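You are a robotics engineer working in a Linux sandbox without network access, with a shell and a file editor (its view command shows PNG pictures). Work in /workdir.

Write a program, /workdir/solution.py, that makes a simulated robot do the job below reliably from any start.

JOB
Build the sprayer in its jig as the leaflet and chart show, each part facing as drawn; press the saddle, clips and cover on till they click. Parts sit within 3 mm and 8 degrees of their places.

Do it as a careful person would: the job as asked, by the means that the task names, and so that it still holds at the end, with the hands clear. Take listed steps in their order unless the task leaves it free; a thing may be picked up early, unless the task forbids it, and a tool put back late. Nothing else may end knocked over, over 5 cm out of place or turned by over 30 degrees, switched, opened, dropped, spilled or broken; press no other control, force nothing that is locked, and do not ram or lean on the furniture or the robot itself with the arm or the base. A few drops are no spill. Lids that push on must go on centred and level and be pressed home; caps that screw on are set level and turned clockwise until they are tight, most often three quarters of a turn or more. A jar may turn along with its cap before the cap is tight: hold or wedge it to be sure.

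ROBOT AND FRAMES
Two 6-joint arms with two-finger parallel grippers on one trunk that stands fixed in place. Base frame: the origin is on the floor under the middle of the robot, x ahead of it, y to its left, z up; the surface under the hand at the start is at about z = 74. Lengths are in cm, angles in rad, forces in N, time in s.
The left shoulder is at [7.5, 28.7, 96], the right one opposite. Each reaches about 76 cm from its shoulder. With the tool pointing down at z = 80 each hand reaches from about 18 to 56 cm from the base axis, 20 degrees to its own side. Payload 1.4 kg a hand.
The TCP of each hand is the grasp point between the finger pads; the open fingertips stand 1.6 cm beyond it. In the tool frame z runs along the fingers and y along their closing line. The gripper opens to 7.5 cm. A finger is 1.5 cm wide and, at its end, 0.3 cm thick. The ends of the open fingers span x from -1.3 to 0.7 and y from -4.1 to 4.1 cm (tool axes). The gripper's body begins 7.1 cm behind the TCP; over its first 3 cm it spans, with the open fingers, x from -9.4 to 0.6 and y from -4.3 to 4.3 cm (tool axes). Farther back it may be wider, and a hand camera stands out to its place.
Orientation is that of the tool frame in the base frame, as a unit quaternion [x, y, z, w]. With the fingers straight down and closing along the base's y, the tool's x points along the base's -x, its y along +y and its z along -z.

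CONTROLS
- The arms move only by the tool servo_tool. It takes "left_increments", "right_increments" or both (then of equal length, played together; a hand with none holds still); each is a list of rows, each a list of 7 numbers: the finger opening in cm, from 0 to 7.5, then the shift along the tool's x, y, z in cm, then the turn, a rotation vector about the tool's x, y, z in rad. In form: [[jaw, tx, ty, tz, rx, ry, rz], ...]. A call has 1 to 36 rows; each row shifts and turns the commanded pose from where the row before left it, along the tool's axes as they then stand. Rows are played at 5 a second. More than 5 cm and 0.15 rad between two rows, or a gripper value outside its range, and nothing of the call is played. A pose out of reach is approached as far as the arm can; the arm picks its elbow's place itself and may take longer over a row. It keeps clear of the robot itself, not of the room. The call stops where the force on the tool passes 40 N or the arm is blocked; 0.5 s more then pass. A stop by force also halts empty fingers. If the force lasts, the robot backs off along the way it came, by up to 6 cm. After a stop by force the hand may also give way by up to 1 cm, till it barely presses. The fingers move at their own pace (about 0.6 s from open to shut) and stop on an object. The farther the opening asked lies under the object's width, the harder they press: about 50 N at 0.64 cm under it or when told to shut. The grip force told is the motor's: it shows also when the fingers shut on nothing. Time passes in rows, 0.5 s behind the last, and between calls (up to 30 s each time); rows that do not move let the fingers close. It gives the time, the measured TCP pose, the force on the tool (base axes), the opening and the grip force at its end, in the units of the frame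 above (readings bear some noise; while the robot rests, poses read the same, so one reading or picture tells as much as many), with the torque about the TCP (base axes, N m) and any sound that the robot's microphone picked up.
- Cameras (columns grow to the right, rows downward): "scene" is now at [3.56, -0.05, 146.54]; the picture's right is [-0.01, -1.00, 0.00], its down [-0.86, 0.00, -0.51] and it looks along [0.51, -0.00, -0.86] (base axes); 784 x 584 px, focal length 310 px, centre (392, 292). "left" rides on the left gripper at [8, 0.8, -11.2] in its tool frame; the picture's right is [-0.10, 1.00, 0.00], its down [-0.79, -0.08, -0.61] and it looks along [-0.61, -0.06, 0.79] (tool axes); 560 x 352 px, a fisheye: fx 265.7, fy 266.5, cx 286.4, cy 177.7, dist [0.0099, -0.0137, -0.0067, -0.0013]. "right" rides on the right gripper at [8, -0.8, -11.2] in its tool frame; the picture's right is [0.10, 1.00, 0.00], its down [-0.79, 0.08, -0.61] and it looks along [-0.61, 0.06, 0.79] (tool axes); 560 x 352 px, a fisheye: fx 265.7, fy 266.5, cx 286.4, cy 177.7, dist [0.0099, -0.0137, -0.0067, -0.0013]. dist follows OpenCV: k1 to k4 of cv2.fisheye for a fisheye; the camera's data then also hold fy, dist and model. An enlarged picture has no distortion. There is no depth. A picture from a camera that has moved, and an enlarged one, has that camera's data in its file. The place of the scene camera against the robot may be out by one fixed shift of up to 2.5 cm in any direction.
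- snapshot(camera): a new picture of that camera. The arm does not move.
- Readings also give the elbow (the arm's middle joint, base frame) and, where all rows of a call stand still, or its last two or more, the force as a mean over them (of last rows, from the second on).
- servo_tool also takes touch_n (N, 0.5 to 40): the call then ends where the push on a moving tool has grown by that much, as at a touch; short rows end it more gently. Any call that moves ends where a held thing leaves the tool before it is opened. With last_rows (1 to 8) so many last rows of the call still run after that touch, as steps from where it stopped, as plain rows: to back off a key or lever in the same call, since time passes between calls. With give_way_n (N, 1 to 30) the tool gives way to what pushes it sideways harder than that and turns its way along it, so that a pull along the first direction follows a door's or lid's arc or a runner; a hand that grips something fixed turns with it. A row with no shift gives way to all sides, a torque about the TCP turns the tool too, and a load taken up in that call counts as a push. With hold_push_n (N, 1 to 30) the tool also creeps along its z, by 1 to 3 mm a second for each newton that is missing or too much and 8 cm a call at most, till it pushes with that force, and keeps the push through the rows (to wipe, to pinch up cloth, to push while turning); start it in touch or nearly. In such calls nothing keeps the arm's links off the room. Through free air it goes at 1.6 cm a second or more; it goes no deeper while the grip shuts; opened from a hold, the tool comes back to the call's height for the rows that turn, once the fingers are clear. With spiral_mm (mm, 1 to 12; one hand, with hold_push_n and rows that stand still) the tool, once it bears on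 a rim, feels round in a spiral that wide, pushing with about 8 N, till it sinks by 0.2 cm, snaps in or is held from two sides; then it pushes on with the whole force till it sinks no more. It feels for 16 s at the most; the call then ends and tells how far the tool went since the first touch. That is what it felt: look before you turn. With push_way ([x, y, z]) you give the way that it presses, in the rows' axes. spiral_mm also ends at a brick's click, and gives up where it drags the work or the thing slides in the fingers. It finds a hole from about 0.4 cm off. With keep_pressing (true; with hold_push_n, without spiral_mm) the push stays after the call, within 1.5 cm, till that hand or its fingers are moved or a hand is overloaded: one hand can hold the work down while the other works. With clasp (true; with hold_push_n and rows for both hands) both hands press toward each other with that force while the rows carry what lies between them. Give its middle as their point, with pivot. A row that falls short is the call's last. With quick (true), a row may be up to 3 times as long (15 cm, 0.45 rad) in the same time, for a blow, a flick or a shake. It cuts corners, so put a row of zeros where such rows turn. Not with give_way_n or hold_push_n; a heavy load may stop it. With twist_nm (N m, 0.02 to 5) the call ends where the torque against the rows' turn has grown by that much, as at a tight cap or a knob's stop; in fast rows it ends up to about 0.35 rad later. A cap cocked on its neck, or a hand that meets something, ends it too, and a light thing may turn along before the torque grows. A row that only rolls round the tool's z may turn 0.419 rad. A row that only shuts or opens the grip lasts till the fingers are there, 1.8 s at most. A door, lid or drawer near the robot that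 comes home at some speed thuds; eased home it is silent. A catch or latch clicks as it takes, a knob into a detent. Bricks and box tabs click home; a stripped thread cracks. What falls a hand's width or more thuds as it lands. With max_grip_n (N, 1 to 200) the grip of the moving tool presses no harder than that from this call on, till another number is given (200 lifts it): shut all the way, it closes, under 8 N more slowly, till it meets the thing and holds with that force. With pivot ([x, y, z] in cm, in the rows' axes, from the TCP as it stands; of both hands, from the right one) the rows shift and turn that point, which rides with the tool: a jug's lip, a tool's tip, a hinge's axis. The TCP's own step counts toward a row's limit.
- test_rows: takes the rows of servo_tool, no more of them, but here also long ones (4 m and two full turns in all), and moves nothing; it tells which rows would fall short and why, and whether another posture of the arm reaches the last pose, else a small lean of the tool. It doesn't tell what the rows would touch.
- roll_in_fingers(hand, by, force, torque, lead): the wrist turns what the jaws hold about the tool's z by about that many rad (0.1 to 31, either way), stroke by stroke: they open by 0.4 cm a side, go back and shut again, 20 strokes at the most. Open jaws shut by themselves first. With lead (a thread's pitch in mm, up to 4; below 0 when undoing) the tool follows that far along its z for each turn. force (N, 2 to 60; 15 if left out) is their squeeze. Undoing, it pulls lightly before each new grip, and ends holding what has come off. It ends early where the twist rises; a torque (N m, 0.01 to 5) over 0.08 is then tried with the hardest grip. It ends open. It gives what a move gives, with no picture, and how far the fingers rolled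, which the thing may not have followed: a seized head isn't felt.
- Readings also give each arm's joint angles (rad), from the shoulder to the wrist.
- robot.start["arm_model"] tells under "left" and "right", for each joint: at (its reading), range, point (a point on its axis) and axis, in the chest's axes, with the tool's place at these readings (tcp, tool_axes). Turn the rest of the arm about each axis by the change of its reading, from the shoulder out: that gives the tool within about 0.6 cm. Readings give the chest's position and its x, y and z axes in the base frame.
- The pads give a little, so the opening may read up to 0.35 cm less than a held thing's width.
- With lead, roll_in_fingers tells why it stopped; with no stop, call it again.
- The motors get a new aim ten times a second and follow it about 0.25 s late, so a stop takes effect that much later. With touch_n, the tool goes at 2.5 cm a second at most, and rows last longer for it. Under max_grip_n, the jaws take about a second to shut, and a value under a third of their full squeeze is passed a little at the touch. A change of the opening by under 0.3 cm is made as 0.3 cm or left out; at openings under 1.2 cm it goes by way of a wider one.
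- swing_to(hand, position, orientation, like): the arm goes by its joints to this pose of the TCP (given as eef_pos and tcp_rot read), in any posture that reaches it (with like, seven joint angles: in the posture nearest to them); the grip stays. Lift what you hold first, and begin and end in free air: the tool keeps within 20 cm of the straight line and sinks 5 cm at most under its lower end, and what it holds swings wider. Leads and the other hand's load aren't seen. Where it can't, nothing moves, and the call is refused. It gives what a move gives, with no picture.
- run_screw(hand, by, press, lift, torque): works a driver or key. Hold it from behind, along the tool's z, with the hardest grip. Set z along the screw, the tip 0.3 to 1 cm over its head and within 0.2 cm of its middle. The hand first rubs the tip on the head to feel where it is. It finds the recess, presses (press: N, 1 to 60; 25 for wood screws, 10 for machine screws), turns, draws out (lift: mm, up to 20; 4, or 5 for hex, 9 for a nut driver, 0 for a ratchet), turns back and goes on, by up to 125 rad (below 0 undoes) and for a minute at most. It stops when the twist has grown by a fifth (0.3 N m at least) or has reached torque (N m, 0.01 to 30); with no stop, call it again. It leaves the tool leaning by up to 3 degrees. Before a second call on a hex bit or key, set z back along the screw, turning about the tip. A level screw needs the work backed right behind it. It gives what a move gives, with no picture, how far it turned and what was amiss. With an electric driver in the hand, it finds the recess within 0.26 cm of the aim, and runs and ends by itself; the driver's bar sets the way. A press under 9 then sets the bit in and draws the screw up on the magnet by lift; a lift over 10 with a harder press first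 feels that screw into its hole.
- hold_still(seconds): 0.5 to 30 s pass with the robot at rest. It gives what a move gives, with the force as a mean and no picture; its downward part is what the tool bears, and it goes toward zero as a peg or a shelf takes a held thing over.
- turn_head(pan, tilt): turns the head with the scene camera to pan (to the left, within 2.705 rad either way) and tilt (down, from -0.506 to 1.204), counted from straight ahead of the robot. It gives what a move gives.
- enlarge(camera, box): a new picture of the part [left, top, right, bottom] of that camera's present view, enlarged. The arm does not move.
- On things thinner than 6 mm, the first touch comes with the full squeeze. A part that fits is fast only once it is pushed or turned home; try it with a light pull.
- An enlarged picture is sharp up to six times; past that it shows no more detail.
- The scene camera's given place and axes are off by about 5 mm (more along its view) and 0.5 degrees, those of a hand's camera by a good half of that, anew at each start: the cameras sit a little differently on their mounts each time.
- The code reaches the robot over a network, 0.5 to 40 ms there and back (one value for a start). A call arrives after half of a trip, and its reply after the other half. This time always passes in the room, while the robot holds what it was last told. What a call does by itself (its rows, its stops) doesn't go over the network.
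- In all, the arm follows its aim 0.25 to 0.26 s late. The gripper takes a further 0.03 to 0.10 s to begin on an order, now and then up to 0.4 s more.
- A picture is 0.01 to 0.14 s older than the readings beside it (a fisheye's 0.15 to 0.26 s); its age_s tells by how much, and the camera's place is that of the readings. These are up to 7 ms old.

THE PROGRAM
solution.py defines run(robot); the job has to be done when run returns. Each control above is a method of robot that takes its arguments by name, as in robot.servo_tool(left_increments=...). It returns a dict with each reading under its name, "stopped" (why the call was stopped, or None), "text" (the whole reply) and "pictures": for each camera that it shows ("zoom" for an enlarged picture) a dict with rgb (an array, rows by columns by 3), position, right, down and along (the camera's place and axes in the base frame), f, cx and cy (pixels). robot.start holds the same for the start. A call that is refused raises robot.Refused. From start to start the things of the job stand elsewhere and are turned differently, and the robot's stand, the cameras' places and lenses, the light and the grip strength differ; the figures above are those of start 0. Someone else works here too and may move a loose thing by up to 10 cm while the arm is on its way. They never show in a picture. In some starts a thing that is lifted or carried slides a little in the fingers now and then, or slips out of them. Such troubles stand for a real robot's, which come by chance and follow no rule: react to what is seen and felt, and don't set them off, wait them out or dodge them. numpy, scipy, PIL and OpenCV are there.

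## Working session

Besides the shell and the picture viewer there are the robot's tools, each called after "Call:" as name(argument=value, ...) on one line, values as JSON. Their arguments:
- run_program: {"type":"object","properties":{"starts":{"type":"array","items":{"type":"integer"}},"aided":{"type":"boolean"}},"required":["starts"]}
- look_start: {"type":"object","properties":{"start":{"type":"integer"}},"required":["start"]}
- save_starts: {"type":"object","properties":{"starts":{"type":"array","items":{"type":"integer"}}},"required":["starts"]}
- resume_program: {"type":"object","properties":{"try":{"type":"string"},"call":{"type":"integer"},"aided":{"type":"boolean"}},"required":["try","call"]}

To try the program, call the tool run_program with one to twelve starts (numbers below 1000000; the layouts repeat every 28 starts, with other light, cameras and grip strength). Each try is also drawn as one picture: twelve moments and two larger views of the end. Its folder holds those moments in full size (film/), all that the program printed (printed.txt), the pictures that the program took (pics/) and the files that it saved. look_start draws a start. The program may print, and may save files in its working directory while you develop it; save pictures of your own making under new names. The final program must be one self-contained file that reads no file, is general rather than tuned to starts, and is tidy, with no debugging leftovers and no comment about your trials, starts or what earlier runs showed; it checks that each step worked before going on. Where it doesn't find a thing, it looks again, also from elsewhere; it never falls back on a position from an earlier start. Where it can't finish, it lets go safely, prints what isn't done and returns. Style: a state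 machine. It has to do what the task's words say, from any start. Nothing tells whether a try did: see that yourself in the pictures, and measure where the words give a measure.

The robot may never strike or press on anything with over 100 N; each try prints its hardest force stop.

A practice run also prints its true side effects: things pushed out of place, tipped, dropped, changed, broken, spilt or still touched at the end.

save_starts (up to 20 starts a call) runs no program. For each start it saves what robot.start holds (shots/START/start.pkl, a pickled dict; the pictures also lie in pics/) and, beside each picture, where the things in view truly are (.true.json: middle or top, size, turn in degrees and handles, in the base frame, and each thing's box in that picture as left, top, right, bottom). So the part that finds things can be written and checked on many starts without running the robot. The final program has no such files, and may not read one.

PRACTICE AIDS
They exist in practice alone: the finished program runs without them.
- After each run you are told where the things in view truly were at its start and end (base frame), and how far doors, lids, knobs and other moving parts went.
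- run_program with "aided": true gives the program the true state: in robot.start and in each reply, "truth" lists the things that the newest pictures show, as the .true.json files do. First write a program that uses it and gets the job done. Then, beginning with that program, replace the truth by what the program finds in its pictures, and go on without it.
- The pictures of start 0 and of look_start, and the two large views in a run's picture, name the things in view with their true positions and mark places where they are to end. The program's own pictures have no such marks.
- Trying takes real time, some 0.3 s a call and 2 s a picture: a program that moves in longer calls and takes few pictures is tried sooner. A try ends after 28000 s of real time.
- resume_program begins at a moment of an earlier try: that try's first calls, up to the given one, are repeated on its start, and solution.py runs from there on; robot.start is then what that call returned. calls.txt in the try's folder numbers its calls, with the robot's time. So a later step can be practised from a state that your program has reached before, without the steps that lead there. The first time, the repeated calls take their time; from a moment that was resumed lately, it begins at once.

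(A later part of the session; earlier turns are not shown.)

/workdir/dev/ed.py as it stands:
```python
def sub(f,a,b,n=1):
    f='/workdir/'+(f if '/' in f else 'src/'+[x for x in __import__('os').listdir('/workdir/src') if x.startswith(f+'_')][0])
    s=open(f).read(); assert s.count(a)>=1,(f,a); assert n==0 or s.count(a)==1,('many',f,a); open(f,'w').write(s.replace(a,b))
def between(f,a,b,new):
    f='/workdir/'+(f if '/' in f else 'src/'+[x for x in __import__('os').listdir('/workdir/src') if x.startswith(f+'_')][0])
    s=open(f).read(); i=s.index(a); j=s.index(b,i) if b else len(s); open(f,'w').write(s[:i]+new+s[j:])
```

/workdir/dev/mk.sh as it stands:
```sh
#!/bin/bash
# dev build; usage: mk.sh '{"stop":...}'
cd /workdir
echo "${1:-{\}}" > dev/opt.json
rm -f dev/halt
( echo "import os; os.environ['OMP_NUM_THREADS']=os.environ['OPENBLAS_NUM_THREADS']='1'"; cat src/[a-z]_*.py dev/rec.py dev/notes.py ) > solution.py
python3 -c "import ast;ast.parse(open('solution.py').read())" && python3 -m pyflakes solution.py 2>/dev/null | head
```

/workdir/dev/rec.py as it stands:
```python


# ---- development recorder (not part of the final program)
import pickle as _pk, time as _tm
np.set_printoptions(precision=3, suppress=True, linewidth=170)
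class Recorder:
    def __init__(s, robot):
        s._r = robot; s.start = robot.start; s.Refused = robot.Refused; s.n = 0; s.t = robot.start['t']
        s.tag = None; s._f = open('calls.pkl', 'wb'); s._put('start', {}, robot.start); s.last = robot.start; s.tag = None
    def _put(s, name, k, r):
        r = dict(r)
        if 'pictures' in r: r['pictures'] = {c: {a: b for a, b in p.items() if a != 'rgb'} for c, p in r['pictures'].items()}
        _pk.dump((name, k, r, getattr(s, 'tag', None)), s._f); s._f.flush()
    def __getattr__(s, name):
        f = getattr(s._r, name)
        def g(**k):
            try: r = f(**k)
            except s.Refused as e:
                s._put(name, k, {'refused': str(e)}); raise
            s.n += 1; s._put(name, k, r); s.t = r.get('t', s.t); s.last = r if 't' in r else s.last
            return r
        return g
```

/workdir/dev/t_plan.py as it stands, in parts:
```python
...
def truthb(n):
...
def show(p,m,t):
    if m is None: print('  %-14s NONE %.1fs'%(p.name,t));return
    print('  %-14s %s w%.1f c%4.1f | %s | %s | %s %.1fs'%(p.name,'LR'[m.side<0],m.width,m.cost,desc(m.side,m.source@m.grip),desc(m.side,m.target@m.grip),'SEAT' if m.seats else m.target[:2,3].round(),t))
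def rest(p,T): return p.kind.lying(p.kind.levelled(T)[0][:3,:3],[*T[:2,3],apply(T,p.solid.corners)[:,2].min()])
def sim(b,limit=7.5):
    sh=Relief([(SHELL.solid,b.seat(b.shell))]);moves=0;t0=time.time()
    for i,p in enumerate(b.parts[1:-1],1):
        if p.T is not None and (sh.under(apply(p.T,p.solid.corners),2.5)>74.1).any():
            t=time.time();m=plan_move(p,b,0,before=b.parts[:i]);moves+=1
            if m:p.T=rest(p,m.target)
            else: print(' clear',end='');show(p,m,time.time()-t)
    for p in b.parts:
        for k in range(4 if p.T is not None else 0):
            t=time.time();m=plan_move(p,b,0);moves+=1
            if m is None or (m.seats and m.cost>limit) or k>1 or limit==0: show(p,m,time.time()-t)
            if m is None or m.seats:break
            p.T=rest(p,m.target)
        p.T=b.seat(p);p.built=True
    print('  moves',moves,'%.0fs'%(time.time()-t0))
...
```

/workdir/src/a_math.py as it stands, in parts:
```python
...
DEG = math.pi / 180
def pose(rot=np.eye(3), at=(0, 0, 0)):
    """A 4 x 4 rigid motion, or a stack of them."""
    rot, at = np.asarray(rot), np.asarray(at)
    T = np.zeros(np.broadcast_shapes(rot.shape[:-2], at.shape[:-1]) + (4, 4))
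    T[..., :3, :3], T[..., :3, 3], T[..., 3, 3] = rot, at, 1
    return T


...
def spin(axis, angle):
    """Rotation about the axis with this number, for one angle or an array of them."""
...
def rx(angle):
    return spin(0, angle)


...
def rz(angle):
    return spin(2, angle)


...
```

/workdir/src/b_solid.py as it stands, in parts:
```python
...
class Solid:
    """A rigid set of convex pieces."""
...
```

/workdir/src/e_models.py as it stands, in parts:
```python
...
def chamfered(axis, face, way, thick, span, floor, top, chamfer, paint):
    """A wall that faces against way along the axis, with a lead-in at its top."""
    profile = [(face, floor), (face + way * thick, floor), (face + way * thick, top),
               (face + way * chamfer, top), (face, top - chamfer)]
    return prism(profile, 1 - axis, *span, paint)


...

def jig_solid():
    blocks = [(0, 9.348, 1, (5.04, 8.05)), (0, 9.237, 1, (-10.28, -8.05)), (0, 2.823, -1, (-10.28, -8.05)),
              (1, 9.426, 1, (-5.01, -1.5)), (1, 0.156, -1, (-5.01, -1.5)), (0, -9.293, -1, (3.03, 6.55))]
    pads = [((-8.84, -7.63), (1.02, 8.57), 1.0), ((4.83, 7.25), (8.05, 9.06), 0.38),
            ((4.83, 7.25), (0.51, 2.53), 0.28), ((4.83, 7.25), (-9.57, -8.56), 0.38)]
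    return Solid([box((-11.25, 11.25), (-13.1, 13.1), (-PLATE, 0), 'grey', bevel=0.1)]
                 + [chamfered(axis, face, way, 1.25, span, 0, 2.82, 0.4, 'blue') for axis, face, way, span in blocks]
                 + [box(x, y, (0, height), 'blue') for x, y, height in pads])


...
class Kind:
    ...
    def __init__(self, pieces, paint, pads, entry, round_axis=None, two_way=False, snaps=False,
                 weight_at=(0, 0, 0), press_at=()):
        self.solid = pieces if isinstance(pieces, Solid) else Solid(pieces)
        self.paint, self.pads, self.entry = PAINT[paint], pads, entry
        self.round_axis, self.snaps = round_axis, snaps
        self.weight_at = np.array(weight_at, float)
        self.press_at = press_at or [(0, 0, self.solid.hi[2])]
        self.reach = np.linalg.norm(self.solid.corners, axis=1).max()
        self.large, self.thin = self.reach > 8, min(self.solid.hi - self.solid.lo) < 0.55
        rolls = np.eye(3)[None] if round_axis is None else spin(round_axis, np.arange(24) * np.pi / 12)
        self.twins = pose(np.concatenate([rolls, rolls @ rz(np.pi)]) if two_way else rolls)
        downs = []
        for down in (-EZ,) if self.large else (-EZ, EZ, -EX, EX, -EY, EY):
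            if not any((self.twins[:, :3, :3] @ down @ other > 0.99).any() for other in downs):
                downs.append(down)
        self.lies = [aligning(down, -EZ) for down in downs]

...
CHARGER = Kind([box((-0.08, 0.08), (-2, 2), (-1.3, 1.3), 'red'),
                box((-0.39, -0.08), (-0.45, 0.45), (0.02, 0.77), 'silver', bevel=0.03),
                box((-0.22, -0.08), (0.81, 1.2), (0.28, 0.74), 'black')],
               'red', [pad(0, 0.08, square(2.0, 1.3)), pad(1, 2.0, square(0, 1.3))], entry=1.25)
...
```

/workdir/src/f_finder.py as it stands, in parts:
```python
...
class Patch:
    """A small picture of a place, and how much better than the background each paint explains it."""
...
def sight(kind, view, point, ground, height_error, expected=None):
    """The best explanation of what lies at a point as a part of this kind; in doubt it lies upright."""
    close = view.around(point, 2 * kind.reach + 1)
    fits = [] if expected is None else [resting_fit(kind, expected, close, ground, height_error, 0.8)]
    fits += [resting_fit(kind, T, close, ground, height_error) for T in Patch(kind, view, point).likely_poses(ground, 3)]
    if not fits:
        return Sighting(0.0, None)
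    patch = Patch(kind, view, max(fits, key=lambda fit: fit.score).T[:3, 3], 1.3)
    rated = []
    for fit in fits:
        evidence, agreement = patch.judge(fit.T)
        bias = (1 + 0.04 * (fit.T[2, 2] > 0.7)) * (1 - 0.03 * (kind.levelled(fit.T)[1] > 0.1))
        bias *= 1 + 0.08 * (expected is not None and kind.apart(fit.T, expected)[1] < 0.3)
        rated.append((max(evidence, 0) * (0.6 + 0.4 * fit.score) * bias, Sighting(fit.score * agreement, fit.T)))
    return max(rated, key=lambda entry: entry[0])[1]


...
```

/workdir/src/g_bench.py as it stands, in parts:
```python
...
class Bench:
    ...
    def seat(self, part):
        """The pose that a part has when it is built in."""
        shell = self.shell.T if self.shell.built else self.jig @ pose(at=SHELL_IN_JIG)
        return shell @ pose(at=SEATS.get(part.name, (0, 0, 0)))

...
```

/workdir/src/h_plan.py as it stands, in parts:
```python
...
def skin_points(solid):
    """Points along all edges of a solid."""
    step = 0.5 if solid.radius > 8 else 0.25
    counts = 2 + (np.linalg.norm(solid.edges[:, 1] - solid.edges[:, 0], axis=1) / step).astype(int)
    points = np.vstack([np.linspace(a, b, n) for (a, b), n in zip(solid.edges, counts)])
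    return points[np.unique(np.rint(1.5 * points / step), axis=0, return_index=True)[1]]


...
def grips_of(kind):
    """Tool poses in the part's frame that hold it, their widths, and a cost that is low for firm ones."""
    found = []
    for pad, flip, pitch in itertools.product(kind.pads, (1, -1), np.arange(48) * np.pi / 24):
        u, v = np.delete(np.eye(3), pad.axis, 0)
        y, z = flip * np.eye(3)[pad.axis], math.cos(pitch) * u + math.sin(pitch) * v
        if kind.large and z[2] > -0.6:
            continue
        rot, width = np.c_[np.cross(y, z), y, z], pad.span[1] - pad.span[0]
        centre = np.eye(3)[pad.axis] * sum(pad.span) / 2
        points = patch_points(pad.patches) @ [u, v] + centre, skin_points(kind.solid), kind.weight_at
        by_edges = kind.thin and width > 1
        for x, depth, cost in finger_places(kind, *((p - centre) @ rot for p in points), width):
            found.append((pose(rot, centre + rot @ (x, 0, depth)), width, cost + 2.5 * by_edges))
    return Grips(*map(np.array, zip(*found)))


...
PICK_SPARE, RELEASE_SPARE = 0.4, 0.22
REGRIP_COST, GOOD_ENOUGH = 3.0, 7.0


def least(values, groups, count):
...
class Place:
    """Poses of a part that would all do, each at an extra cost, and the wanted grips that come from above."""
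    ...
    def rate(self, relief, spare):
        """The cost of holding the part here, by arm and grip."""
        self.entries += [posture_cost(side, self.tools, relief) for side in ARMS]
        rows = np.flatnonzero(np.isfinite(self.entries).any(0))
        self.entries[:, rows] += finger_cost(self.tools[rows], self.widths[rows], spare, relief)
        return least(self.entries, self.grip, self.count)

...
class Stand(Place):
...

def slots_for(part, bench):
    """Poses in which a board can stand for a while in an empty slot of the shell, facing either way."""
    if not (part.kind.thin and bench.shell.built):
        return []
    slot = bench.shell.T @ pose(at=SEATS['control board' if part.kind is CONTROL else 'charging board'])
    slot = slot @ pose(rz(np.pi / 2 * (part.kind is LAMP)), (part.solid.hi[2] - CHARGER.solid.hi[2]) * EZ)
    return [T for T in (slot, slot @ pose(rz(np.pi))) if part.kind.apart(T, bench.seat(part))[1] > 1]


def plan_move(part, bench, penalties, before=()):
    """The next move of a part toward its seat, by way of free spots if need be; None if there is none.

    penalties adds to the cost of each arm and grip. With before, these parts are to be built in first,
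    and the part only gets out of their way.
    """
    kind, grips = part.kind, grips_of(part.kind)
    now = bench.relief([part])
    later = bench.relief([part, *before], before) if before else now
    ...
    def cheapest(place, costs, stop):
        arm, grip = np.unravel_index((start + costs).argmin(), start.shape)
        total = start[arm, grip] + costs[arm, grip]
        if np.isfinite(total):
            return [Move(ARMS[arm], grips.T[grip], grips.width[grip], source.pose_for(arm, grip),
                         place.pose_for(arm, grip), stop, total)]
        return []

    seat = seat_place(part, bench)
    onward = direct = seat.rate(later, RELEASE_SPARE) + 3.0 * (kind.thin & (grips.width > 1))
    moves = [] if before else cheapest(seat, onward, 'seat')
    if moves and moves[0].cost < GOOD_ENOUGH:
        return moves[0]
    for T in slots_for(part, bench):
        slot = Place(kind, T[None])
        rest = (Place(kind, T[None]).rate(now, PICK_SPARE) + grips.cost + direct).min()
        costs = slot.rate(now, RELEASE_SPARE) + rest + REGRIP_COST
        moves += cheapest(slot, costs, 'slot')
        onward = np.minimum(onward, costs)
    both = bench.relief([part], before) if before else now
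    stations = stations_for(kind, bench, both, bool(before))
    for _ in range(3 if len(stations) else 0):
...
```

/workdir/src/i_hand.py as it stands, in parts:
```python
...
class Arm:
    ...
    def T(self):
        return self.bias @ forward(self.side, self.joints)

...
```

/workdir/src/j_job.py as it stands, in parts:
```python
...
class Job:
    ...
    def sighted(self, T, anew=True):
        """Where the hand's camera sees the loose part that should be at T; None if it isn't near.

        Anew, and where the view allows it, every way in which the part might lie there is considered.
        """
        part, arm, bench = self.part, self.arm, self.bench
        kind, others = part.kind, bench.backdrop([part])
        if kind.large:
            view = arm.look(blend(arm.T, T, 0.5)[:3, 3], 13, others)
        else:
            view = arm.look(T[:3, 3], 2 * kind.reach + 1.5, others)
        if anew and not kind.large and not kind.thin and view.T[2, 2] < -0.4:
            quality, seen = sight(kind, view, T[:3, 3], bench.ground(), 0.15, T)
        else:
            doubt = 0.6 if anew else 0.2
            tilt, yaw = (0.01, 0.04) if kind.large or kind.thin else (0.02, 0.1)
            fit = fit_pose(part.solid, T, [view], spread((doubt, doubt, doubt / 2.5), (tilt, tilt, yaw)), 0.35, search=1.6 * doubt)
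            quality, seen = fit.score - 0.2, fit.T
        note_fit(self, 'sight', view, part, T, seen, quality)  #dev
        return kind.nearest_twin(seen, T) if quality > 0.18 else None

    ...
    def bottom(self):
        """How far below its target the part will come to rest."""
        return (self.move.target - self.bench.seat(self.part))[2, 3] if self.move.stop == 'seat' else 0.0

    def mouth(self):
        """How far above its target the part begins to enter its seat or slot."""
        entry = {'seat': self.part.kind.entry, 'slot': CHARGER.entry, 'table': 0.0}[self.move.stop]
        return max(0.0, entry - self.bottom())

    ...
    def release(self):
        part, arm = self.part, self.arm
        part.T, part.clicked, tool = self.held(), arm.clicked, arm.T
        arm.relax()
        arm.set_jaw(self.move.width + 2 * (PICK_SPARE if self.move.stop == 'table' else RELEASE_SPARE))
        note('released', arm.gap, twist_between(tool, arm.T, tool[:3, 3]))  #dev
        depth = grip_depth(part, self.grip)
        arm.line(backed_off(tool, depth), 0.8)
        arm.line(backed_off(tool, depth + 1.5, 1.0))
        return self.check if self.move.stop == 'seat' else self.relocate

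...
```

```bash
cd /workdir/dev; python3 - <<'E'
from ed import *
sub('f',"""    patch = Patch(kind, view, max(fits, key=lambda fit: fit.score).T[:3, 3], 1.3)
""","""    best = max(fits, key=lambda fit: fit.score)
    fits += [best._replace(T=best.T @ pose(spin(axis, np.pi))) for axis in range(3 * kind.thin)]
    patch = Patch(kind, view, best.T[:3, 3], 1.3)
""")
sub('e',"""        self.large, self.thin = self.reach > 8, min(self.solid.hi - self.solid.lo) < 0.55
""","""        self.large, self.thin = bool(self.reach > 8), bool(min(self.solid.hi - self.solid.lo) < 0.55)
        self.body = Solid(pieces[:1]) if self.thin else self.solid
""")
sub('h',"skin_points(kind.solid), kind.weight_at","skin_points(kind.body), kind.weight_at")
sub('e',"""def jig_solid():
    blocks = [(0, 9.348, 1, (5.04, 8.05)), (0, 9.237, 1, (-10.28, -8.05)), (0, 2.823, -1, (-10.28, -8.05)),
              (1, 9.426, 1, (-5.01, -1.5)), (1, 0.156, -1, (-5.01, -1.5)), (0, -9.293, -1, (3.03, 6.55))]
""","""# The jig's blocks: the axis they face along, their inner face, the way outward, and their span.
BLOCKS = [(1, 9.426, 1, (-5.01, -1.5)), (1, 0.156, -1, (-5.01, -1.5)), (0, -9.293, -1, (3.03, 6.55)),
          (0, 9.348, 1, (5.04, 8.05)), (0, 9.237, 1, (-10.28, -8.05)), (0, 2.823, -1, (-10.28, -8.05))]
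BLOCK_THICKNESS, BLOCK_HEIGHT = 1.25, 2.82


def jig_solid():
""")
sub('e',"[chamfered(axis, face, way, 1.25, span, 0, 2.82, 0.4, 'blue') for axis, face, way, span in blocks]","""[chamfered(axis, face, way, BLOCK_THICKNESS, span, 0, BLOCK_HEIGHT, 0.4, 'blue')
                    for axis, face, way, span in BLOCKS]""")
between('h',"def slots_for","def plan_move",'''def leaning_poses(kind, jig):
    """Poses in which a board leans on a block of the jig, facing either way, with one end standing out."""
    poses, height = [], kind.body.hi[2]
    for (_, face, way, span), facing in itertools.product(BLOCKS[:2], (0, np.pi)):
        gap = 0.1 + (min(BLOCK_HEIGHT, 2 * height) - height) * LEAN
        rot = rx(way * LEAN) @ rz(facing + np.pi / 2 * (kind is CHARGER))
        poses.append(jig @ pose(rot, (span[0] + 0.5, face + way * (BLOCK_THICKNESS + gap), height)))
    return poses


''')
sub('h',"REGRIP_COST, GOOD_ENOUGH = 3.0, 7.0\n","REGRIP_COST, GOOD_ENOUGH = 3.0, 7.0\nLEAN = 10 * DEG\n")
between('h',"    for T in slots_for","    both = ",'''    for T in leaning_poses(kind, bench.jig) if kind.thin and not before else ():
        block = Place(kind, T[None])
        holding = block.rate(now, PICK_SPARE)
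        costs = holding + (holding + grips.cost + direct).min() + REGRIP_COST
        moves += cheapest(block, costs, 'block')
        onward = np.minimum(onward, costs)
''')
sub('j',"""        entry = {'seat': self.part.kind.entry, 'slot': CHARGER.entry, 'table': 0.0}[self.move.stop]
        return max(0.0, entry - self.bottom())""","""        return max(0.0, self.part.kind.entry - self.bottom()) if self.move.stop == 'seat' else 0.0""")
sub('j',"begins to enter its seat or slot","begins to enter its seat")
sub('j',"(PICK_SPARE if self.move.stop == 'table' else RELEASE_SPARE)","(RELEASE_SPARE if self.move.stop == 'seat' else PICK_SPARE)")
sub('j',"tilt, yaw = (0.01, 0.04) if kind.large or kind.thin else (0.02, 0.1)","tilt, yaw = (0.01, 0.04) if kind.large else (0.02, 0.04) if kind.thin else (0.02, 0.1)")
sub('dev/t_plan.py',"'SEAT' if m.seats else m.target[:2,3].round()","m.stop if m.stop=='seat' else m.stop+str(m.target[:2,3].round())")
sub('dev/t_plan.py',"(m.seats and m.cost>limit)","(m.stop=='seat' and m.cost>limit)")
sub('dev/t_plan.py',"""if m is None or m.seats:break
            p.T=rest(p,m.target)""","""if m is None or m.stop=='seat':break
            p.T=rest(p,m.target) if m.stop=='table' else m.target""")
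E
cat > t_ho.py <<'E'
from t_plan import *
for n in range(20):
    b=truthb(n);print(n,b.jig[:2,3].round())
    for p in b.parts[:6]: p.T=b.seat(p);p.built=True
    p=b.parts[6]
    for k in range(3):
        t=time.time();m=plan_move(p,b,0);show(p,m,time.time()-t)
        if m is None or m.stop=='seat':break
        p.T=rest(p,m.target) if m.stop=='table' else m.target
E
python3 t_ho.py
```

```text
0 [54. -4.]
  lamp board     L w0.2 c11.6 | t15 az   0 r 0 sl26.6 | t18 az  33 r10 sl 5.0 | block[49.  7.] 1.1s
  lamp board     R w0.2 c 3.6 | t25 az  23 r10 sl 4.9 | t23 az   0 r 0 sl 3.2 | seat 0.1s
1 [51.  3.]
  lamp board     L w0.2 c11.6 | t15 az   0 r 0 sl26.1 | t18 az -33 r10 sl 9.0 | block[47.  1.] 0.4s
  lamp board     R w0.2 c 3.6 | t25 az -23 r10 sl 4.5 | t23 az   0 r 0 sl 2.7 | seat 0.2s
2 [57.  1.]
  lamp board     L w0.2 c 7.3 | t53 az   3 r 0 sl37.7 | t53 az   0 r 0 sl 1.5 | seat 0.3s
3 [45. -4.]
  lamp board     R w3.4 c11.2 | t45 az  94 r 0 sl 2.2 | t45 az  90 r 0 sl 8.3 | seat 0.5s
4 [58.  8.]
  lamp board     L w0.2 c 5.2 | t45 az   0 r 0 sl32.6 | t45 az   0 r 0 sl 2.2 | seat 0.2s
5 [53.  3.]
  lamp board     L w0.2 c11.8 | t15 az   0 r 0 sl26.1 | t18 az -33 r10 sl 7.7 | block[48.  1.] 0.4s
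  lamp board     R w0.2 c 3.8 | t31 az -17 r10 sl 6.0 | t30 az   0 r 0 sl 4.3 | seat 0.1s
6 [47. -4.]
  lamp board     R w3.4 c12.2 | t53 az  89 r 0 sl 3.3 | t53 az  90 r 0 sl 7.3 | seat 0.5s
7 [52.  8.]
  lamp board     L w0.2 c11.9 | t15 az   1 r 0 sl24.5 | t18 az -33 r10 sl10.9 | block[47.  6.] 0.3s
  lamp board     R w0.2 c 3.9 | t31 az -17 r10 sl 2.5 | t30 az   0 r 0 sl 2.2 | seat 0.1s
8 [51.  8.]
  lamp board     L w0.2 c11.7 | t15 az  -1 r 0 sl23.9 | t18 az  33 r10 sl12.8 | block[47. 19.] 0.3s
  lamp board     L w0.2 c 3.7 | t31 az  17 r10 sl19.4 | t30 az   0 r 0 sl 2.7 | seat 0.1s
9 [55.  7.]
  lamp board     L w0.2 c 4.6 | t38 az  -1 r 0 sl27.2 | t38 az   0 r 0 sl 1.6 | seat 0.2s
10 [51.  2.]
  lamp board     L w3.4 c16.1 | t 8 az -88 r 0 sl22.5 | t 3 az  90 r 0 sl10.5 | block[47. 13.] 0.4s
  lamp board     R w0.2 c 4.0 | t25 az  23 r10 sl 2.2 | t23 az   0 r 0 sl 2.8 | seat 0.2s
11 [61.  3.]
  lamp board     L w0.2 c11.8 | t23 az   0 r 0 sl20.0 | t25 az -23 r10 sl 3.4 | block[57.  1.] 0.3s
  lamp board     R w0.2 c 5.8 | t46 az -10 r10 sl 5.0 | t45 az   0 r 0 sl 2.2 | seat 0.1s
12 [57.  9.]
  lamp board     L w0.2 c 4.8 | t45 az  -2 r 0 sl30.4 | t45 az   0 r 0 sl 3.2 | seat 0.2s
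13 [51.  1.]
  lamp board     L w0.2 c10.4 | t15 az   1 r 0 sl25.3 | t18 az -33 r10 sl 8.0 | block[47. -1.] 0.4s
  lamp board     R w0.2 c 3.6 | t25 az -23 r10 sl 5.7 | t23 az   0 r 0 sl 3.5 | seat 0.2s
14 [52.  6.]
  lamp board     L w0.2 c11.9 | t15 az   0 r 0 sl22.7 | t18 az -33 r10 sl10.2 | block[47.  5.] 0.3s
  lamp board     R w0.2 c 4.0 | t31 az -17 r10 sl 3.5 | t30 az   0 r 0 sl 2.9 | seat 0.1s
15 [61. -2.]
  lamp board     L w0.2 c11.1 | t23 az   2 r 0 sl19.8 | t25 az  23 r10 sl 3.2 | block[56.  9.] 0.3s
  lamp board     R w0.2 c 5.1 | t39 az  13 r10 sl 3.2 | t38 az   0 r 0 sl 2.1 | seat 0.1s
16 [63. -3.]
  lamp board     L w0.2 c11.9 | t30 az   0 r 0 sl23.8 | t31 az  17 r10 sl 3.9 | block[59.  8.] 0.3s
  lamp board     R w0.2 c 5.7 | t46 az  10 r10 sl 3.8 | t45 az   0 r 0 sl 2.8 | seat 0.1s
17 [46. -4.]
  lamp board     R w3.4 c12.5 | t53 az  81 r 0 sl 2.3 | t53 az  90 r 0 sl 8.4 | seat 0.5s
18 [56.  5.]
  lamp board     L w0.2 c 5.2 | t45 az   0 r 0 sl32.5 | t45 az   0 r 0 sl 2.0 | seat 0.2s
19 [50.  7.]
  lamp board     L w3.4 c15.6 | t 8 az  89 r 0 sl24.9 | t 3 az -90 r 0 sl 4.7 | block[45.  5.] 0.4s
  lamp board     R w0.2 c 3.9 | t31 az -17 r10 sl 4.7 | t30 az   0 r 0 sl 4.4 | seat 0.2s
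```

```bash
cd /workdir/dev; python3 - <<'E'
from ed import *
sub('h',"(span[0] + 0.5, face","(span[0] + 0.8 - kind.body.hi.max(), face")
sub('h',"in which a board leans on a block of the jig, facing either way, with one end standing out.","in which a board leans with one end on a block of the jig, facing either way.")
E
python3 t_ho.py | grep -v "^[0-9]" | cut -c17-; ./mk.sh '{"resume":["015_start0",234],"state":"choose","patch":"for p in job.bench.parts: p.clicked=False\np=job.bench.parts[5];p.built=True;p.T=job.bench.seat(p)\nfor a in job.arms.values(): a.clicked=False\np=job.bench.parts[6];p.T=p.T@pose(rz(np.pi))"}'
```

```text
 L w0.2 c 8.1 | t15 az   0 r 0 sl25.9 | t18 az -33 r10 sl 3.6 | block[48. -5.] 1.1s
 R w0.2 c 3.0 | t25 az -23 r10 sl 7.7 | t23 az   0 r 0 sl 2.5 | seat 0.2s
 L w0.2 c 8.4 | t 8 az   0 r 0 sl22.5 | t12 az -53 r10 sl 6.9 | block[45.  1.] 0.5s
 R w0.2 c 3.3 | t25 az -23 r10 sl 5.4 | t23 az   0 r 0 sl 2.6 | seat 0.2s
 L w0.2 c 7.3 | t53 az   3 r 0 sl37.7 | t53 az   0 r 0 sl 1.5 | seat 0.4s
 L w0.2 c10.0 | t 8 az-176 r 0 sl22.9 | t12 az-127 r10 sl 2.2 | block[40. -5.] 0.5s
 R w0.2 c 3.1 | t12 az -53 r10 sl 8.7 | t 8 az   0 r 0 sl 4.0 | seat 0.3s
 L w0.2 c 5.2 | t45 az   0 r 0 sl32.6 | t45 az   0 r 0 sl 2.2 | seat 0.2s
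 L w0.2 c 8.6 | t 8 az   0 r 0 sl22.4 | t12 az -53 r10 sl 5.5 | block[47.  1.] 0.4s
 R w0.2 c 3.6 | t31 az -17 r10 sl 6.2 | t30 az   0 r 0 sl 3.5 | seat 0.2s
 L w0.2 c 8.7 | t 0 az 179 r 0 sl23.2 | t10 az  90 r10 sl 5.4 | block[41.  7.] 0.5s
 R w0.2 c 2.8 | t18 az  33 r10 sl 7.7 | t15 az   0 r 0 sl 5.3 | seat 0.3s
 L w0.2 c 8.8 | t 8 az   1 r 0 sl21.0 | t12 az  53 r10 sl 9.9 | block[46. 19.] 0.4s
 L w0.2 c 3.9 | t31 az  17 r10 sl20.1 | t30 az   0 r 0 sl 2.1 | seat 0.2s
 L w0.2 c 8.6 | t 8 az  -1 r 0 sl20.4 | t12 az  53 r10 sl10.5 | block[46. 19.] 0.4s
 L w0.2 c 3.7 | t31 az  17 r10 sl20.7 | t30 az   0 r 0 sl 2.7 | seat 0.2s
 L w0.2 c 4.6 | t38 az  -1 r 0 sl27.2 | t38 az   0 r 0 sl 1.6 | seat 0.2s
 L w0.2 c 8.3 | t 0 az-178 r 0 sl20.6 | t10 az -90 r10 sl 3.9 | block[45.  1.] 0.5s
 R w0.2 c 3.3 | t25 az -23 r10 sl 5.7 | t23 az   0 r 0 sl 2.7 | seat 0.2s
 L w0.2 c11.0 | t23 az   0 r 0 sl18.8 | t25 az -23 r10 sl 3.5 | block[55.  1.] 0.4s
 R w0.2 c 5.8 | t46 az -10 r10 sl 6.0 | t45 az   0 r 0 sl 2.2 | seat 0.1s
 L w0.2 c 4.8 | t45 az  -2 r 0 sl30.4 | t45 az   0 r 0 sl 3.2 | seat 0.2s
 L w0.2 c 8.0 | t 0 az-179 r 0 sl18.6 | t10 az -90 r10 sl 3.4 | block[45. -1.] 0.5s
 R w0.2 c 3.0 | t25 az -23 r10 sl 6.1 | t23 az   0 r 0 sl 2.8 | seat 0.2s
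 L w0.2 c 8.7 | t 0 az 180 r 0 sl16.7 | t10 az -90 r10 sl 5.2 | block[46.  5.] 0.4s
 R w0.2 c 3.7 | t31 az -17 r10 sl 3.9 | t30 az   0 r 0 sl 2.2 | seat 0.2s
 L w0.2 c10.2 | t23 az   2 r 0 sl19.0 | t25 az  23 r10 sl 3.7 | block[55.  9.] 0.4s
 R w0.2 c 5.0 | t39 az  13 r10 sl 4.2 | t38 az   0 r 0 sl 2.1 | seat 0.1s
 L w0.2 c11.4 | t30 az   0 r 0 sl22.6 | t31 az  17 r10 sl 4.0 | block[57.  8.] 0.3s
 R w0.2 c 5.7 | t46 az  10 r10 sl 4.9 | t45 az   0 r 0 sl 2.8 | seat 0.1s
 L w0.2 c 8.6 | t 8 az 171 r 0 sl21.7 | t12 az-127 r10 sl 2.1 | block[40. -5.] 0.5s
 R w0.2 c 2.7 | t12 az -53 r10 sl 8.1 | t 8 az   0 r 0 sl 3.5 | seat 0.3s
 L w0.2 c 5.2 | t45 az   0 r 0 sl32.5 | t45 az   0 r 0 sl 2.0 | seat 0.2s
 L w0.2 c 8.6 | t 8 az  -1 r 0 sl22.2 | t12 az -53 r10 sl 9.8 | block[44.  5.] 0.4s
 R w0.2 c 3.6 | t31 az -17 r10 sl 4.8 | t30 az   0 r 0 sl 3.7 | seat 0.2s
```

Call:
resume_program(try="015_start0", call=234, aided=true)

```text
start 0: the program ran to its end; ended at 585 s after 155 calls; force stops 0; side effects: fit charge is still touched; picture: runs/021_start0/film.png
truly, at the start (base frame, cm): lower shell middle [58.9, 27.9, 75.8], turned -93.0 degrees; pump motor middle [39.7, 12.3, 75.3], turned 53.0 degrees; water pump middle [33.3, 13.5, 75.7], turned -171.0 degrees; inline filter middle [36.4, 18.2, 75.7], turned -15.0 degrees; inlet valve middle [34.3, 42.0, 75.6], turned -11.0 degrees; lamp board middle [35.7, 30.0, 76.4], turned -90.0 degrees; brass jet middle [35.4, 5.6, 74.8], turned -95.0 degrees; battery cell middle [34.0, 0.0, 74.9], turned -122.0 degrees; control board middle [38.4, -33.2, 76.1], turned -84.0 degrees; charging board middle [41.6, -39.1, 76.1], turned -84.0 degrees; trigger switch middle [57.8, -20.0, 75.1], turned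 -51.0 degrees; motor saddle middle [42.4, 43.7, 74.6], turned -127.0 degrees; cell clip middle [35.8, -19.1, 74.6], turned 64.0 degrees; cell clip middle [33.2, -10.8, 74.6], turned 110.0 degrees; vented cover middle [56.7, -34.3, 75.3], turned -92.0 degrees; kitting board middle [38.3, 27.5, 75.0], turned -90.0 degrees
truly, at the end (base frame, cm): lower shell middle [50.8, -3.0, 77.3], turned -90.0 degrees; pump motor middle [56.8, 3.3, 78.0], turned -90.0 degrees; water pump middle [56.7, -1.2, 78.1], turned -90.0 degrees; inline filter middle [56.7, -5.3, 78.0], turned -90.0 degrees; inlet valve middle [55.9, -9.0, 78.2], turned -90.0 degrees; lamp board middle [56.7, -11.0, 78.1], turned -90.0 degrees; brass jet middle [56.7, -12.6, 77.9], turned -74.0 degrees; battery cell middle [47.5, 4.5, 78.2], turned -90.0 degrees; control board middle [38.4, -33.2, 76.1], turned -84.0 degrees; charging board middle [42.9, 1.5, 80.6], turned 90.0 degrees; trigger switch middle [52.9, 1.0, 78.3], turned -90.0 degrees; motor saddle middle [42.4, 43.7, 74.6], turned -127.0 degrees; cell clip middle [35.8, -19.1, 74.6], turned 64.0 degrees; cell clip middle [33.2, -10.8, 74.6], turned 110.0 degrees; vented cover middle [56.7, -34.3, 75.3], turned -92.0 degrees; kitting board middle [38.3, 27.5, 75.0], turned -90.0 degrees
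Not done: charging board, control board, far cell clip, near cell clip, motor saddle, vented cover
calls 389 sim 584.8 real 227
```

```bash
cd /workdir; cat runs/021_start0/log.txt | cut -c1-200
```

```text
234 t=371 real=1 choose brass jet
234 t=371 real=1 plan lamp board
    L w0.2 c9.1 [35.13 29.72 78.22] t7 az-1 r0 sl22.5 -> [43.84 6.90 78.39] t12 az51 r10 sl5.6 block
234 t=371 real=2 approach lamp board
    237 sight 0.49 [-0.35 -0.25 -0.09] [0.10 0.10 -0.10]  s0.1%
    reach [-0.05 0.12 0.19]
    239 sight 0.52 [0.035 -0.089 -0.000] [-0.30 -0.00 0.00]  s0.1%
    reach [-0.17 -0.01 0.07]
245 t=388 real=14 grasp lamp board
    gap 0.07 0.16 F [0.50 -0.40 0.80]
    248 held 0.74 [-0.030 0.011 0.014] [0.00 -0.10 -0.10] n66 s0.1%
248 t=392 real=18 carry lamp board
249 t=395 real=21 align lamp board
    250 held 0.85 [-0.011 0.005 0.017] [-0.00 -0.10 -0.10] n66 s0.2%
    251 base 0.76 [0.08 0.13 0.06] [-0.10 0.40 -0.30] n902 s0.0%
    align [-0.07 0.16 -0.92] [0.18 0.69 -0.37]
      left [-0.03 0.02 0.16] [-0.08 0.10 0.18]
    253 held 0.77 [0.003 -0.003 0.000] [-0.00 -0.00 0.10] n66 s0.2%
    253 base 0.66 [0.022 0.062 0.046] [0.00 0.00 0.10] n437 s-0.0%
    align [-0.01 0.08 0.21] [-0.06 0.13 0.36]
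      left [-0.12 0.05 -0.18] [-0.12 -0.34 -0.14]
258 t=403 real=33 insert lamp board
    down [-0.14 0.06 -0.15] [-1.40 0.40 2.30]
    push [-0.12 0.07 -0.11] [-1.50 0.50 2.70]
    push [-0.13 0.09 -0.09] [-0.60 0.60 5.70]
    262 held 0.79 [-0.004 0.005 0.000] [-0.00 0.10 -0.20] n66 s0.2%
    262 base 0.63 [0.002 -0.050 -0.037] [0.000 0.000 -0.000] n432 s0.0%
    inserted [-0.13 0.03 -0.12] [0.10 -0.43 -0.24]
262 t=407 real=38 release lamp board
    released 0.94 [-0.10 0.12 0.04 0.01 0.01 -0.00]
266 t=414 real=43 relocate lamp board
    267 sight 0.56 [-0.15 0.02 -0.07] [1.80 -0.80 -0.40]  s0.1%
267 t=414 real=44 choose lamp board
267 t=414 real=44 plan lamp board
    R w0.2 c4.3 [43.01 6.75 78.95] t26 az24 r12 sl8.2 -> [54.39 -12.01 80.60] t22 az-2 r0 sl5.9 seat
267 t=414 real=44 approach lamp board
    270 sight 0.52 [0.44 0.07 0.06] [0.60 -0.50 -0.20]  s0.0%
    reach [-0.003 0.029 0.057]
    272 sight 0.40 [-0.06 -0.10 0.00] [-0.20 0.00 -0.20]  s-0.2%
    reach [-0.037 0.035 0.071]
273 t=428 real=54 grasp lamp board
    gap 0.06 0.16 F [-0.90 -0.40 0.80]
    276 held 0.66 [0.09 -0.01 0.04] [-0.20 0.30 -0.30] n107 s-0.0%
276 t=431 real=58 carry lamp board
277 t=434 real=62 align lamp board
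    278 held 0.71 [0.020 0.006 -0.011] [0.10 0.60 -0.20] n105 s-0.1%
    279 base 0.68 [0.08 -0.14 0.09] [0.10 0.10 -0.20] n1154 s0.0%
    align [0.24 -0.24 -0.98] [0.02 -0.85 -0.67]
      left [0.020 -0.006 -0.023] [0.14 -0.20 -0.01]
    283 held 0.71 [0.000 0.028 -0.005] [-0.70 -0.30 -0.60] n110 s-0.1%
    283 base 0.60 [0.037 0.014 0.042] [-0.00 -0.10 -0.10] n550 s-0.0%
    align [0.062 -0.021 0.017] [-0.23 0.03 -0.89]
      left [-0.039 0.005 -0.079] [-0.33 0.26 -0.04]
284 t=439 real=76 insert lamp board
    down [-0.52 -0.03 -0.67] [3.10 2.00 3.30]
    push [-0.53 -0.03 -0.59] [0.20 0.70 5.80]
    287 held 0.63 [-0.005 0.031 0.006] [-0.50 0.30 -1.00] n92 s-0.1%
    287 base 0.33 [0.01 0.01 -0.21] [-0.10 0.20 0.10] n488 s0.0%
    inserted [-0.54 -0.04 -0.80] [-0.82 1.39 -0.78]
287 t=444 real=83 release lamp board
    released 0.51 [-0.037 -0.034 -0.032 -0.002 0.003 -0.000]
291 t=450 real=88 check lamp board
    293 base 0.67 [-0.05 0.02 0.24] [0.10 -0.30 0.20] n1175 s0.0%
    293 placed 0.67 [-0.13 -0.01 -0.08] [1.00 4.70 0.00] n125 s-0.1%
    CHECK lamp board 0.15 4.81
293 t=450 real=91 choose lamp board
293 t=450 real=91 plan trigger switch
    R w2.8 c2.3 [56.80 -21.38 76.76] t22 az38 r0 sl6.4 -> [52.24 0.00 80.02] t22 az-2 r0 sl2.0 seat
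293 t=450 real=92 approach trigger switch
    295 sight 0.74 [0.06 0.09 -0.01] [0.30 -0.40 0.00]  s-1.1%
    reach [-0.09 0.09 0.03]
    297 sight 0.66 [-0.003 -0.036 -0.008] [1.20 -1.60 -0.50]  s0.0%
    reach [0.022 -0.012 0.061]
298 t=459 real=99 grasp trigger switch
    gap 2.71 2.80 F [-1.70 0.30 0.70]
    301 held 0.72 [-0.18 0.04 -0.14] [0.10 -1.40 0.00] n134 s-0.2%
301 t=462 real=103 carry trigger switch
302 t=466 real=106 align trigger switch
    303 held 0.73 [0.045 0.003 -0.073] [-0.20 -0.60 -0.00] n121 s-0.8%
    304 base 0.75 [0.25 0.03 0.28] [0.20 -0.30 -0.10] n974 s0.1%
    align [0.21 0.03 -1.24] [-0.18 0.50 0.01]
      left [0.06 0.07 0.38] [0.19 -0.28 0.03]
    310 held 0.67 [0.014 -0.004 -0.000] [0.20 0.90 0.30] n131 s-0.8%
    310 base 0.73 [-0.03 -0.04 0.11] [-0.10 0.20 -0.00] n321 s-0.0%
    align [0.03 0.03 0.50] [0.19 -0.98 0.36]
      left [0.02 0.09 -0.30] [0.05 -0.16 0.13]
    316 held 0.68 [-0.010 -0.001 -0.019] [-0.50 -1.10 -0.90] n130 s-1.0%
    316 base 0.73 [0.00 -0.04 -0.18] [-0.00 -0.10 -0.00] n365 s0.0%
    align [0.02 0.05 -0.51] [-0.09 0.92 -0.87]
      left [0.054 0.010 -0.039] [-0.09 -0.21 0.35]
    322 held 0.72 [-0.012 0.012 0.020] [0.20 0.10 0.10] n130 s-0.8%
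    322 base 0.75 [-0.001 0.060 0.020] [-0.00 0.00 0.10] n352 s-0.0%
    align [0.034 0.058 -0.005] [-0.02 -0.28 0.61]
      left [-0.002 -0.017 -0.044] [-0.16 -0.23 0.17]
323 t=484 real=127 insert trigger switch
    down [-0.06 -0.05 0.11] [0.90 -0.30 2.50]
    325 held 0.57 [-0.076 -0.004 0.071] [0.30 -1.60 0.10] n88 s-0.3%
    325 base 0.71 [-0.023 0.026 -0.077] [-0.00 0.10 0.10] n327 s0.0%
    inserted [-0.18 -0.02 0.07] [0.03 1.47 0.46]
325 t=486 real=130 release trigger switch
    released 3.23 [0.007 0.006 0.049 -0.001 0.001 0.000]
329 t=493 real=135 check trigger switch
    331 base 0.75 [-0.06 0.00 0.11] [0.00 0.00 -0.10] n1066 s-0.0%
    331 placed 0.73 [0.036 0.016 -0.048] [0.30 -5.20 0.20] n103 s0.1%
    CHECK trigger switch 0.06 5.26
    334 base 0.76 [-0.05 -0.05 0.17] [0.10 -0.30 -0.00] n1025 s0.0%
    334 placed 0.58 [-0.14 0.00 -0.03] [-0.50 5.70 -0.60] n230 s0.6%
    CHECK trigger switch 0.14 5.79
334 t=500 real=144 press trigger switch
    press left [52.40 0.18 81.21] t25 az-87 r9 sl2.7
    338 base 0.77 [-0.03 -0.11 0.17] [-0.20 -0.20 -0.10] n1101 s-0.0%
    touch [0.14 -0.12 0.00] [0.90 0.20 1.80]
    push [0.09 -0.09 -0.11] [-0.80 -0.40 4.80] False
346 t=524 real=163 check trigger switch
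    348 base 0.80 [0.071 0.063 0.018] [-0.20 0.00 0.10] n965 s-0.0%
    348 placed 0.72 [0.061 -0.061 -0.066] [-0.80 -3.60 0.90] n106 s0.2%
    CHECK trigger switch 0.11 3.80
348 t=524 real=166 choose trigger switch
348 t=524 real=166 plan battery cell
    L w6.5 c1.7 [33.63 -0.51 76.27] t2 az56 r0 sl10.7 -> [47.26 3.81 79.60] t8 az-92 r0 sl3.5 seat
348 t=524 real=170 approach battery cell
    350 sight 0.70 [-0.11 0.02 0.08] [0.00 0.00 0.10]  s-0.2%
    reach [-0.02 -0.12 0.18]
    352 sight 0.56 [0.01 0.12 -0.05] [0.00 0.00 0.10]  s0.3%
    reach [0.014 0.008 0.040]
357 t=539 real=180 grasp battery cell
    gap 6.42 6.50 F [0.00 -0.10 0.30]
    360 held 0.77 [-0.13 -0.00 -0.11] [0.20 -0.00 0.10] n250 s-0.1%
360 t=542 real=183 carry battery cell
361 t=545 real=185 align battery cell
    362 held 0.85 [-0.010 0.003 0.035] [0.30 -0.00 0.10] n246 s0.0%
    363 base 0.73 [-0.017 -0.051 0.079] [-0.10 0.00 -0.10] n746 s-0.0%
    align [0.01 -0.02 -0.72] [-0.01 -0.35 0.19]
      left [-0.016 0.053 0.034] [-0.001 -0.044 0.031]
    369 held 0.86 [-0.000 0.005 0.004] [-0.50 0.00 -0.20] n246 s0.1%
    369 base 0.77 [0.027 0.066 0.056] [-0.000 0.000 -0.000] n330 s-0.0%
    align [0.01 0.12 0.09] [0.01 0.39 -0.20]
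      left [0.02 -0.02 0.10] [0.01 0.27 0.15]
370 t=552 real=196 insert battery cell
    down [0.005 -0.045 0.064] [0.60 -1.70 1.70]
    372 held 0.74 [0.011 -0.007 -0.017] [0.60 -0.00 -0.00] n218 s-0.0%
    372 base 0.72 [-0.027 0.010 -0.033] [-0.00 0.10 -0.00] n359 s0.0%
    inserted [-0.018 -0.049 0.015] [-0.00 -0.15 0.12]
372 t=554 real=199 release battery cell
    released 6.91 [0.032 0.019 -0.053 0.001 -0.002 -0.000]
376 t=561 real=203 check battery cell
    378 base 0.75 [0.022 0.009 0.012] [-0.00 -0.10 -0.10] n1029 s0.0%
    378 placed 0.84 [0.013 -0.020 0.033] [-0.00 -0.10 -0.00] n245 s-0.0%
    CHECK battery cell 0.04 0.07
378 t=561 real=206 choose battery cell
378 t=561 real=206 plan charging board
    R w0.2 c1.6 [40.46 -39.77 78.16] t7 az-85 r0 sl16.7 -> [42.36 0.68 80.06] t7 az89 r0 sl4.4 seat
378 t=561 real=207 approach charging board
    381 sight 0.34 [-0.17 0.12 0.02] [0.00 -0.90 0.50]  s-0.1%
    reach [0.16 -0.04 0.10]
    383 sight 0.30 [-0.03 -0.10 -0.00] [-0.30 1.00 -0.40]  s0.2%
    reach [0.001 -0.036 0.003]
384 t=574 real=216 grasp charging board
    gap 0.38 0.16 F [-1.90 0.90 1.00]
    387 held 0.52 [0.01 0.21 -0.01] [-1.30 -0.60 0.30] n142 s0.0%
387 t=578 real=220 carry charging board
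388 t=585 real=225 align charging board
    389 held 0.31 [0.029 0.004 -0.043] [-0.20 0.90 0.00] n143 s-0.1%
389 t=585 real=227 give_up charging board
```

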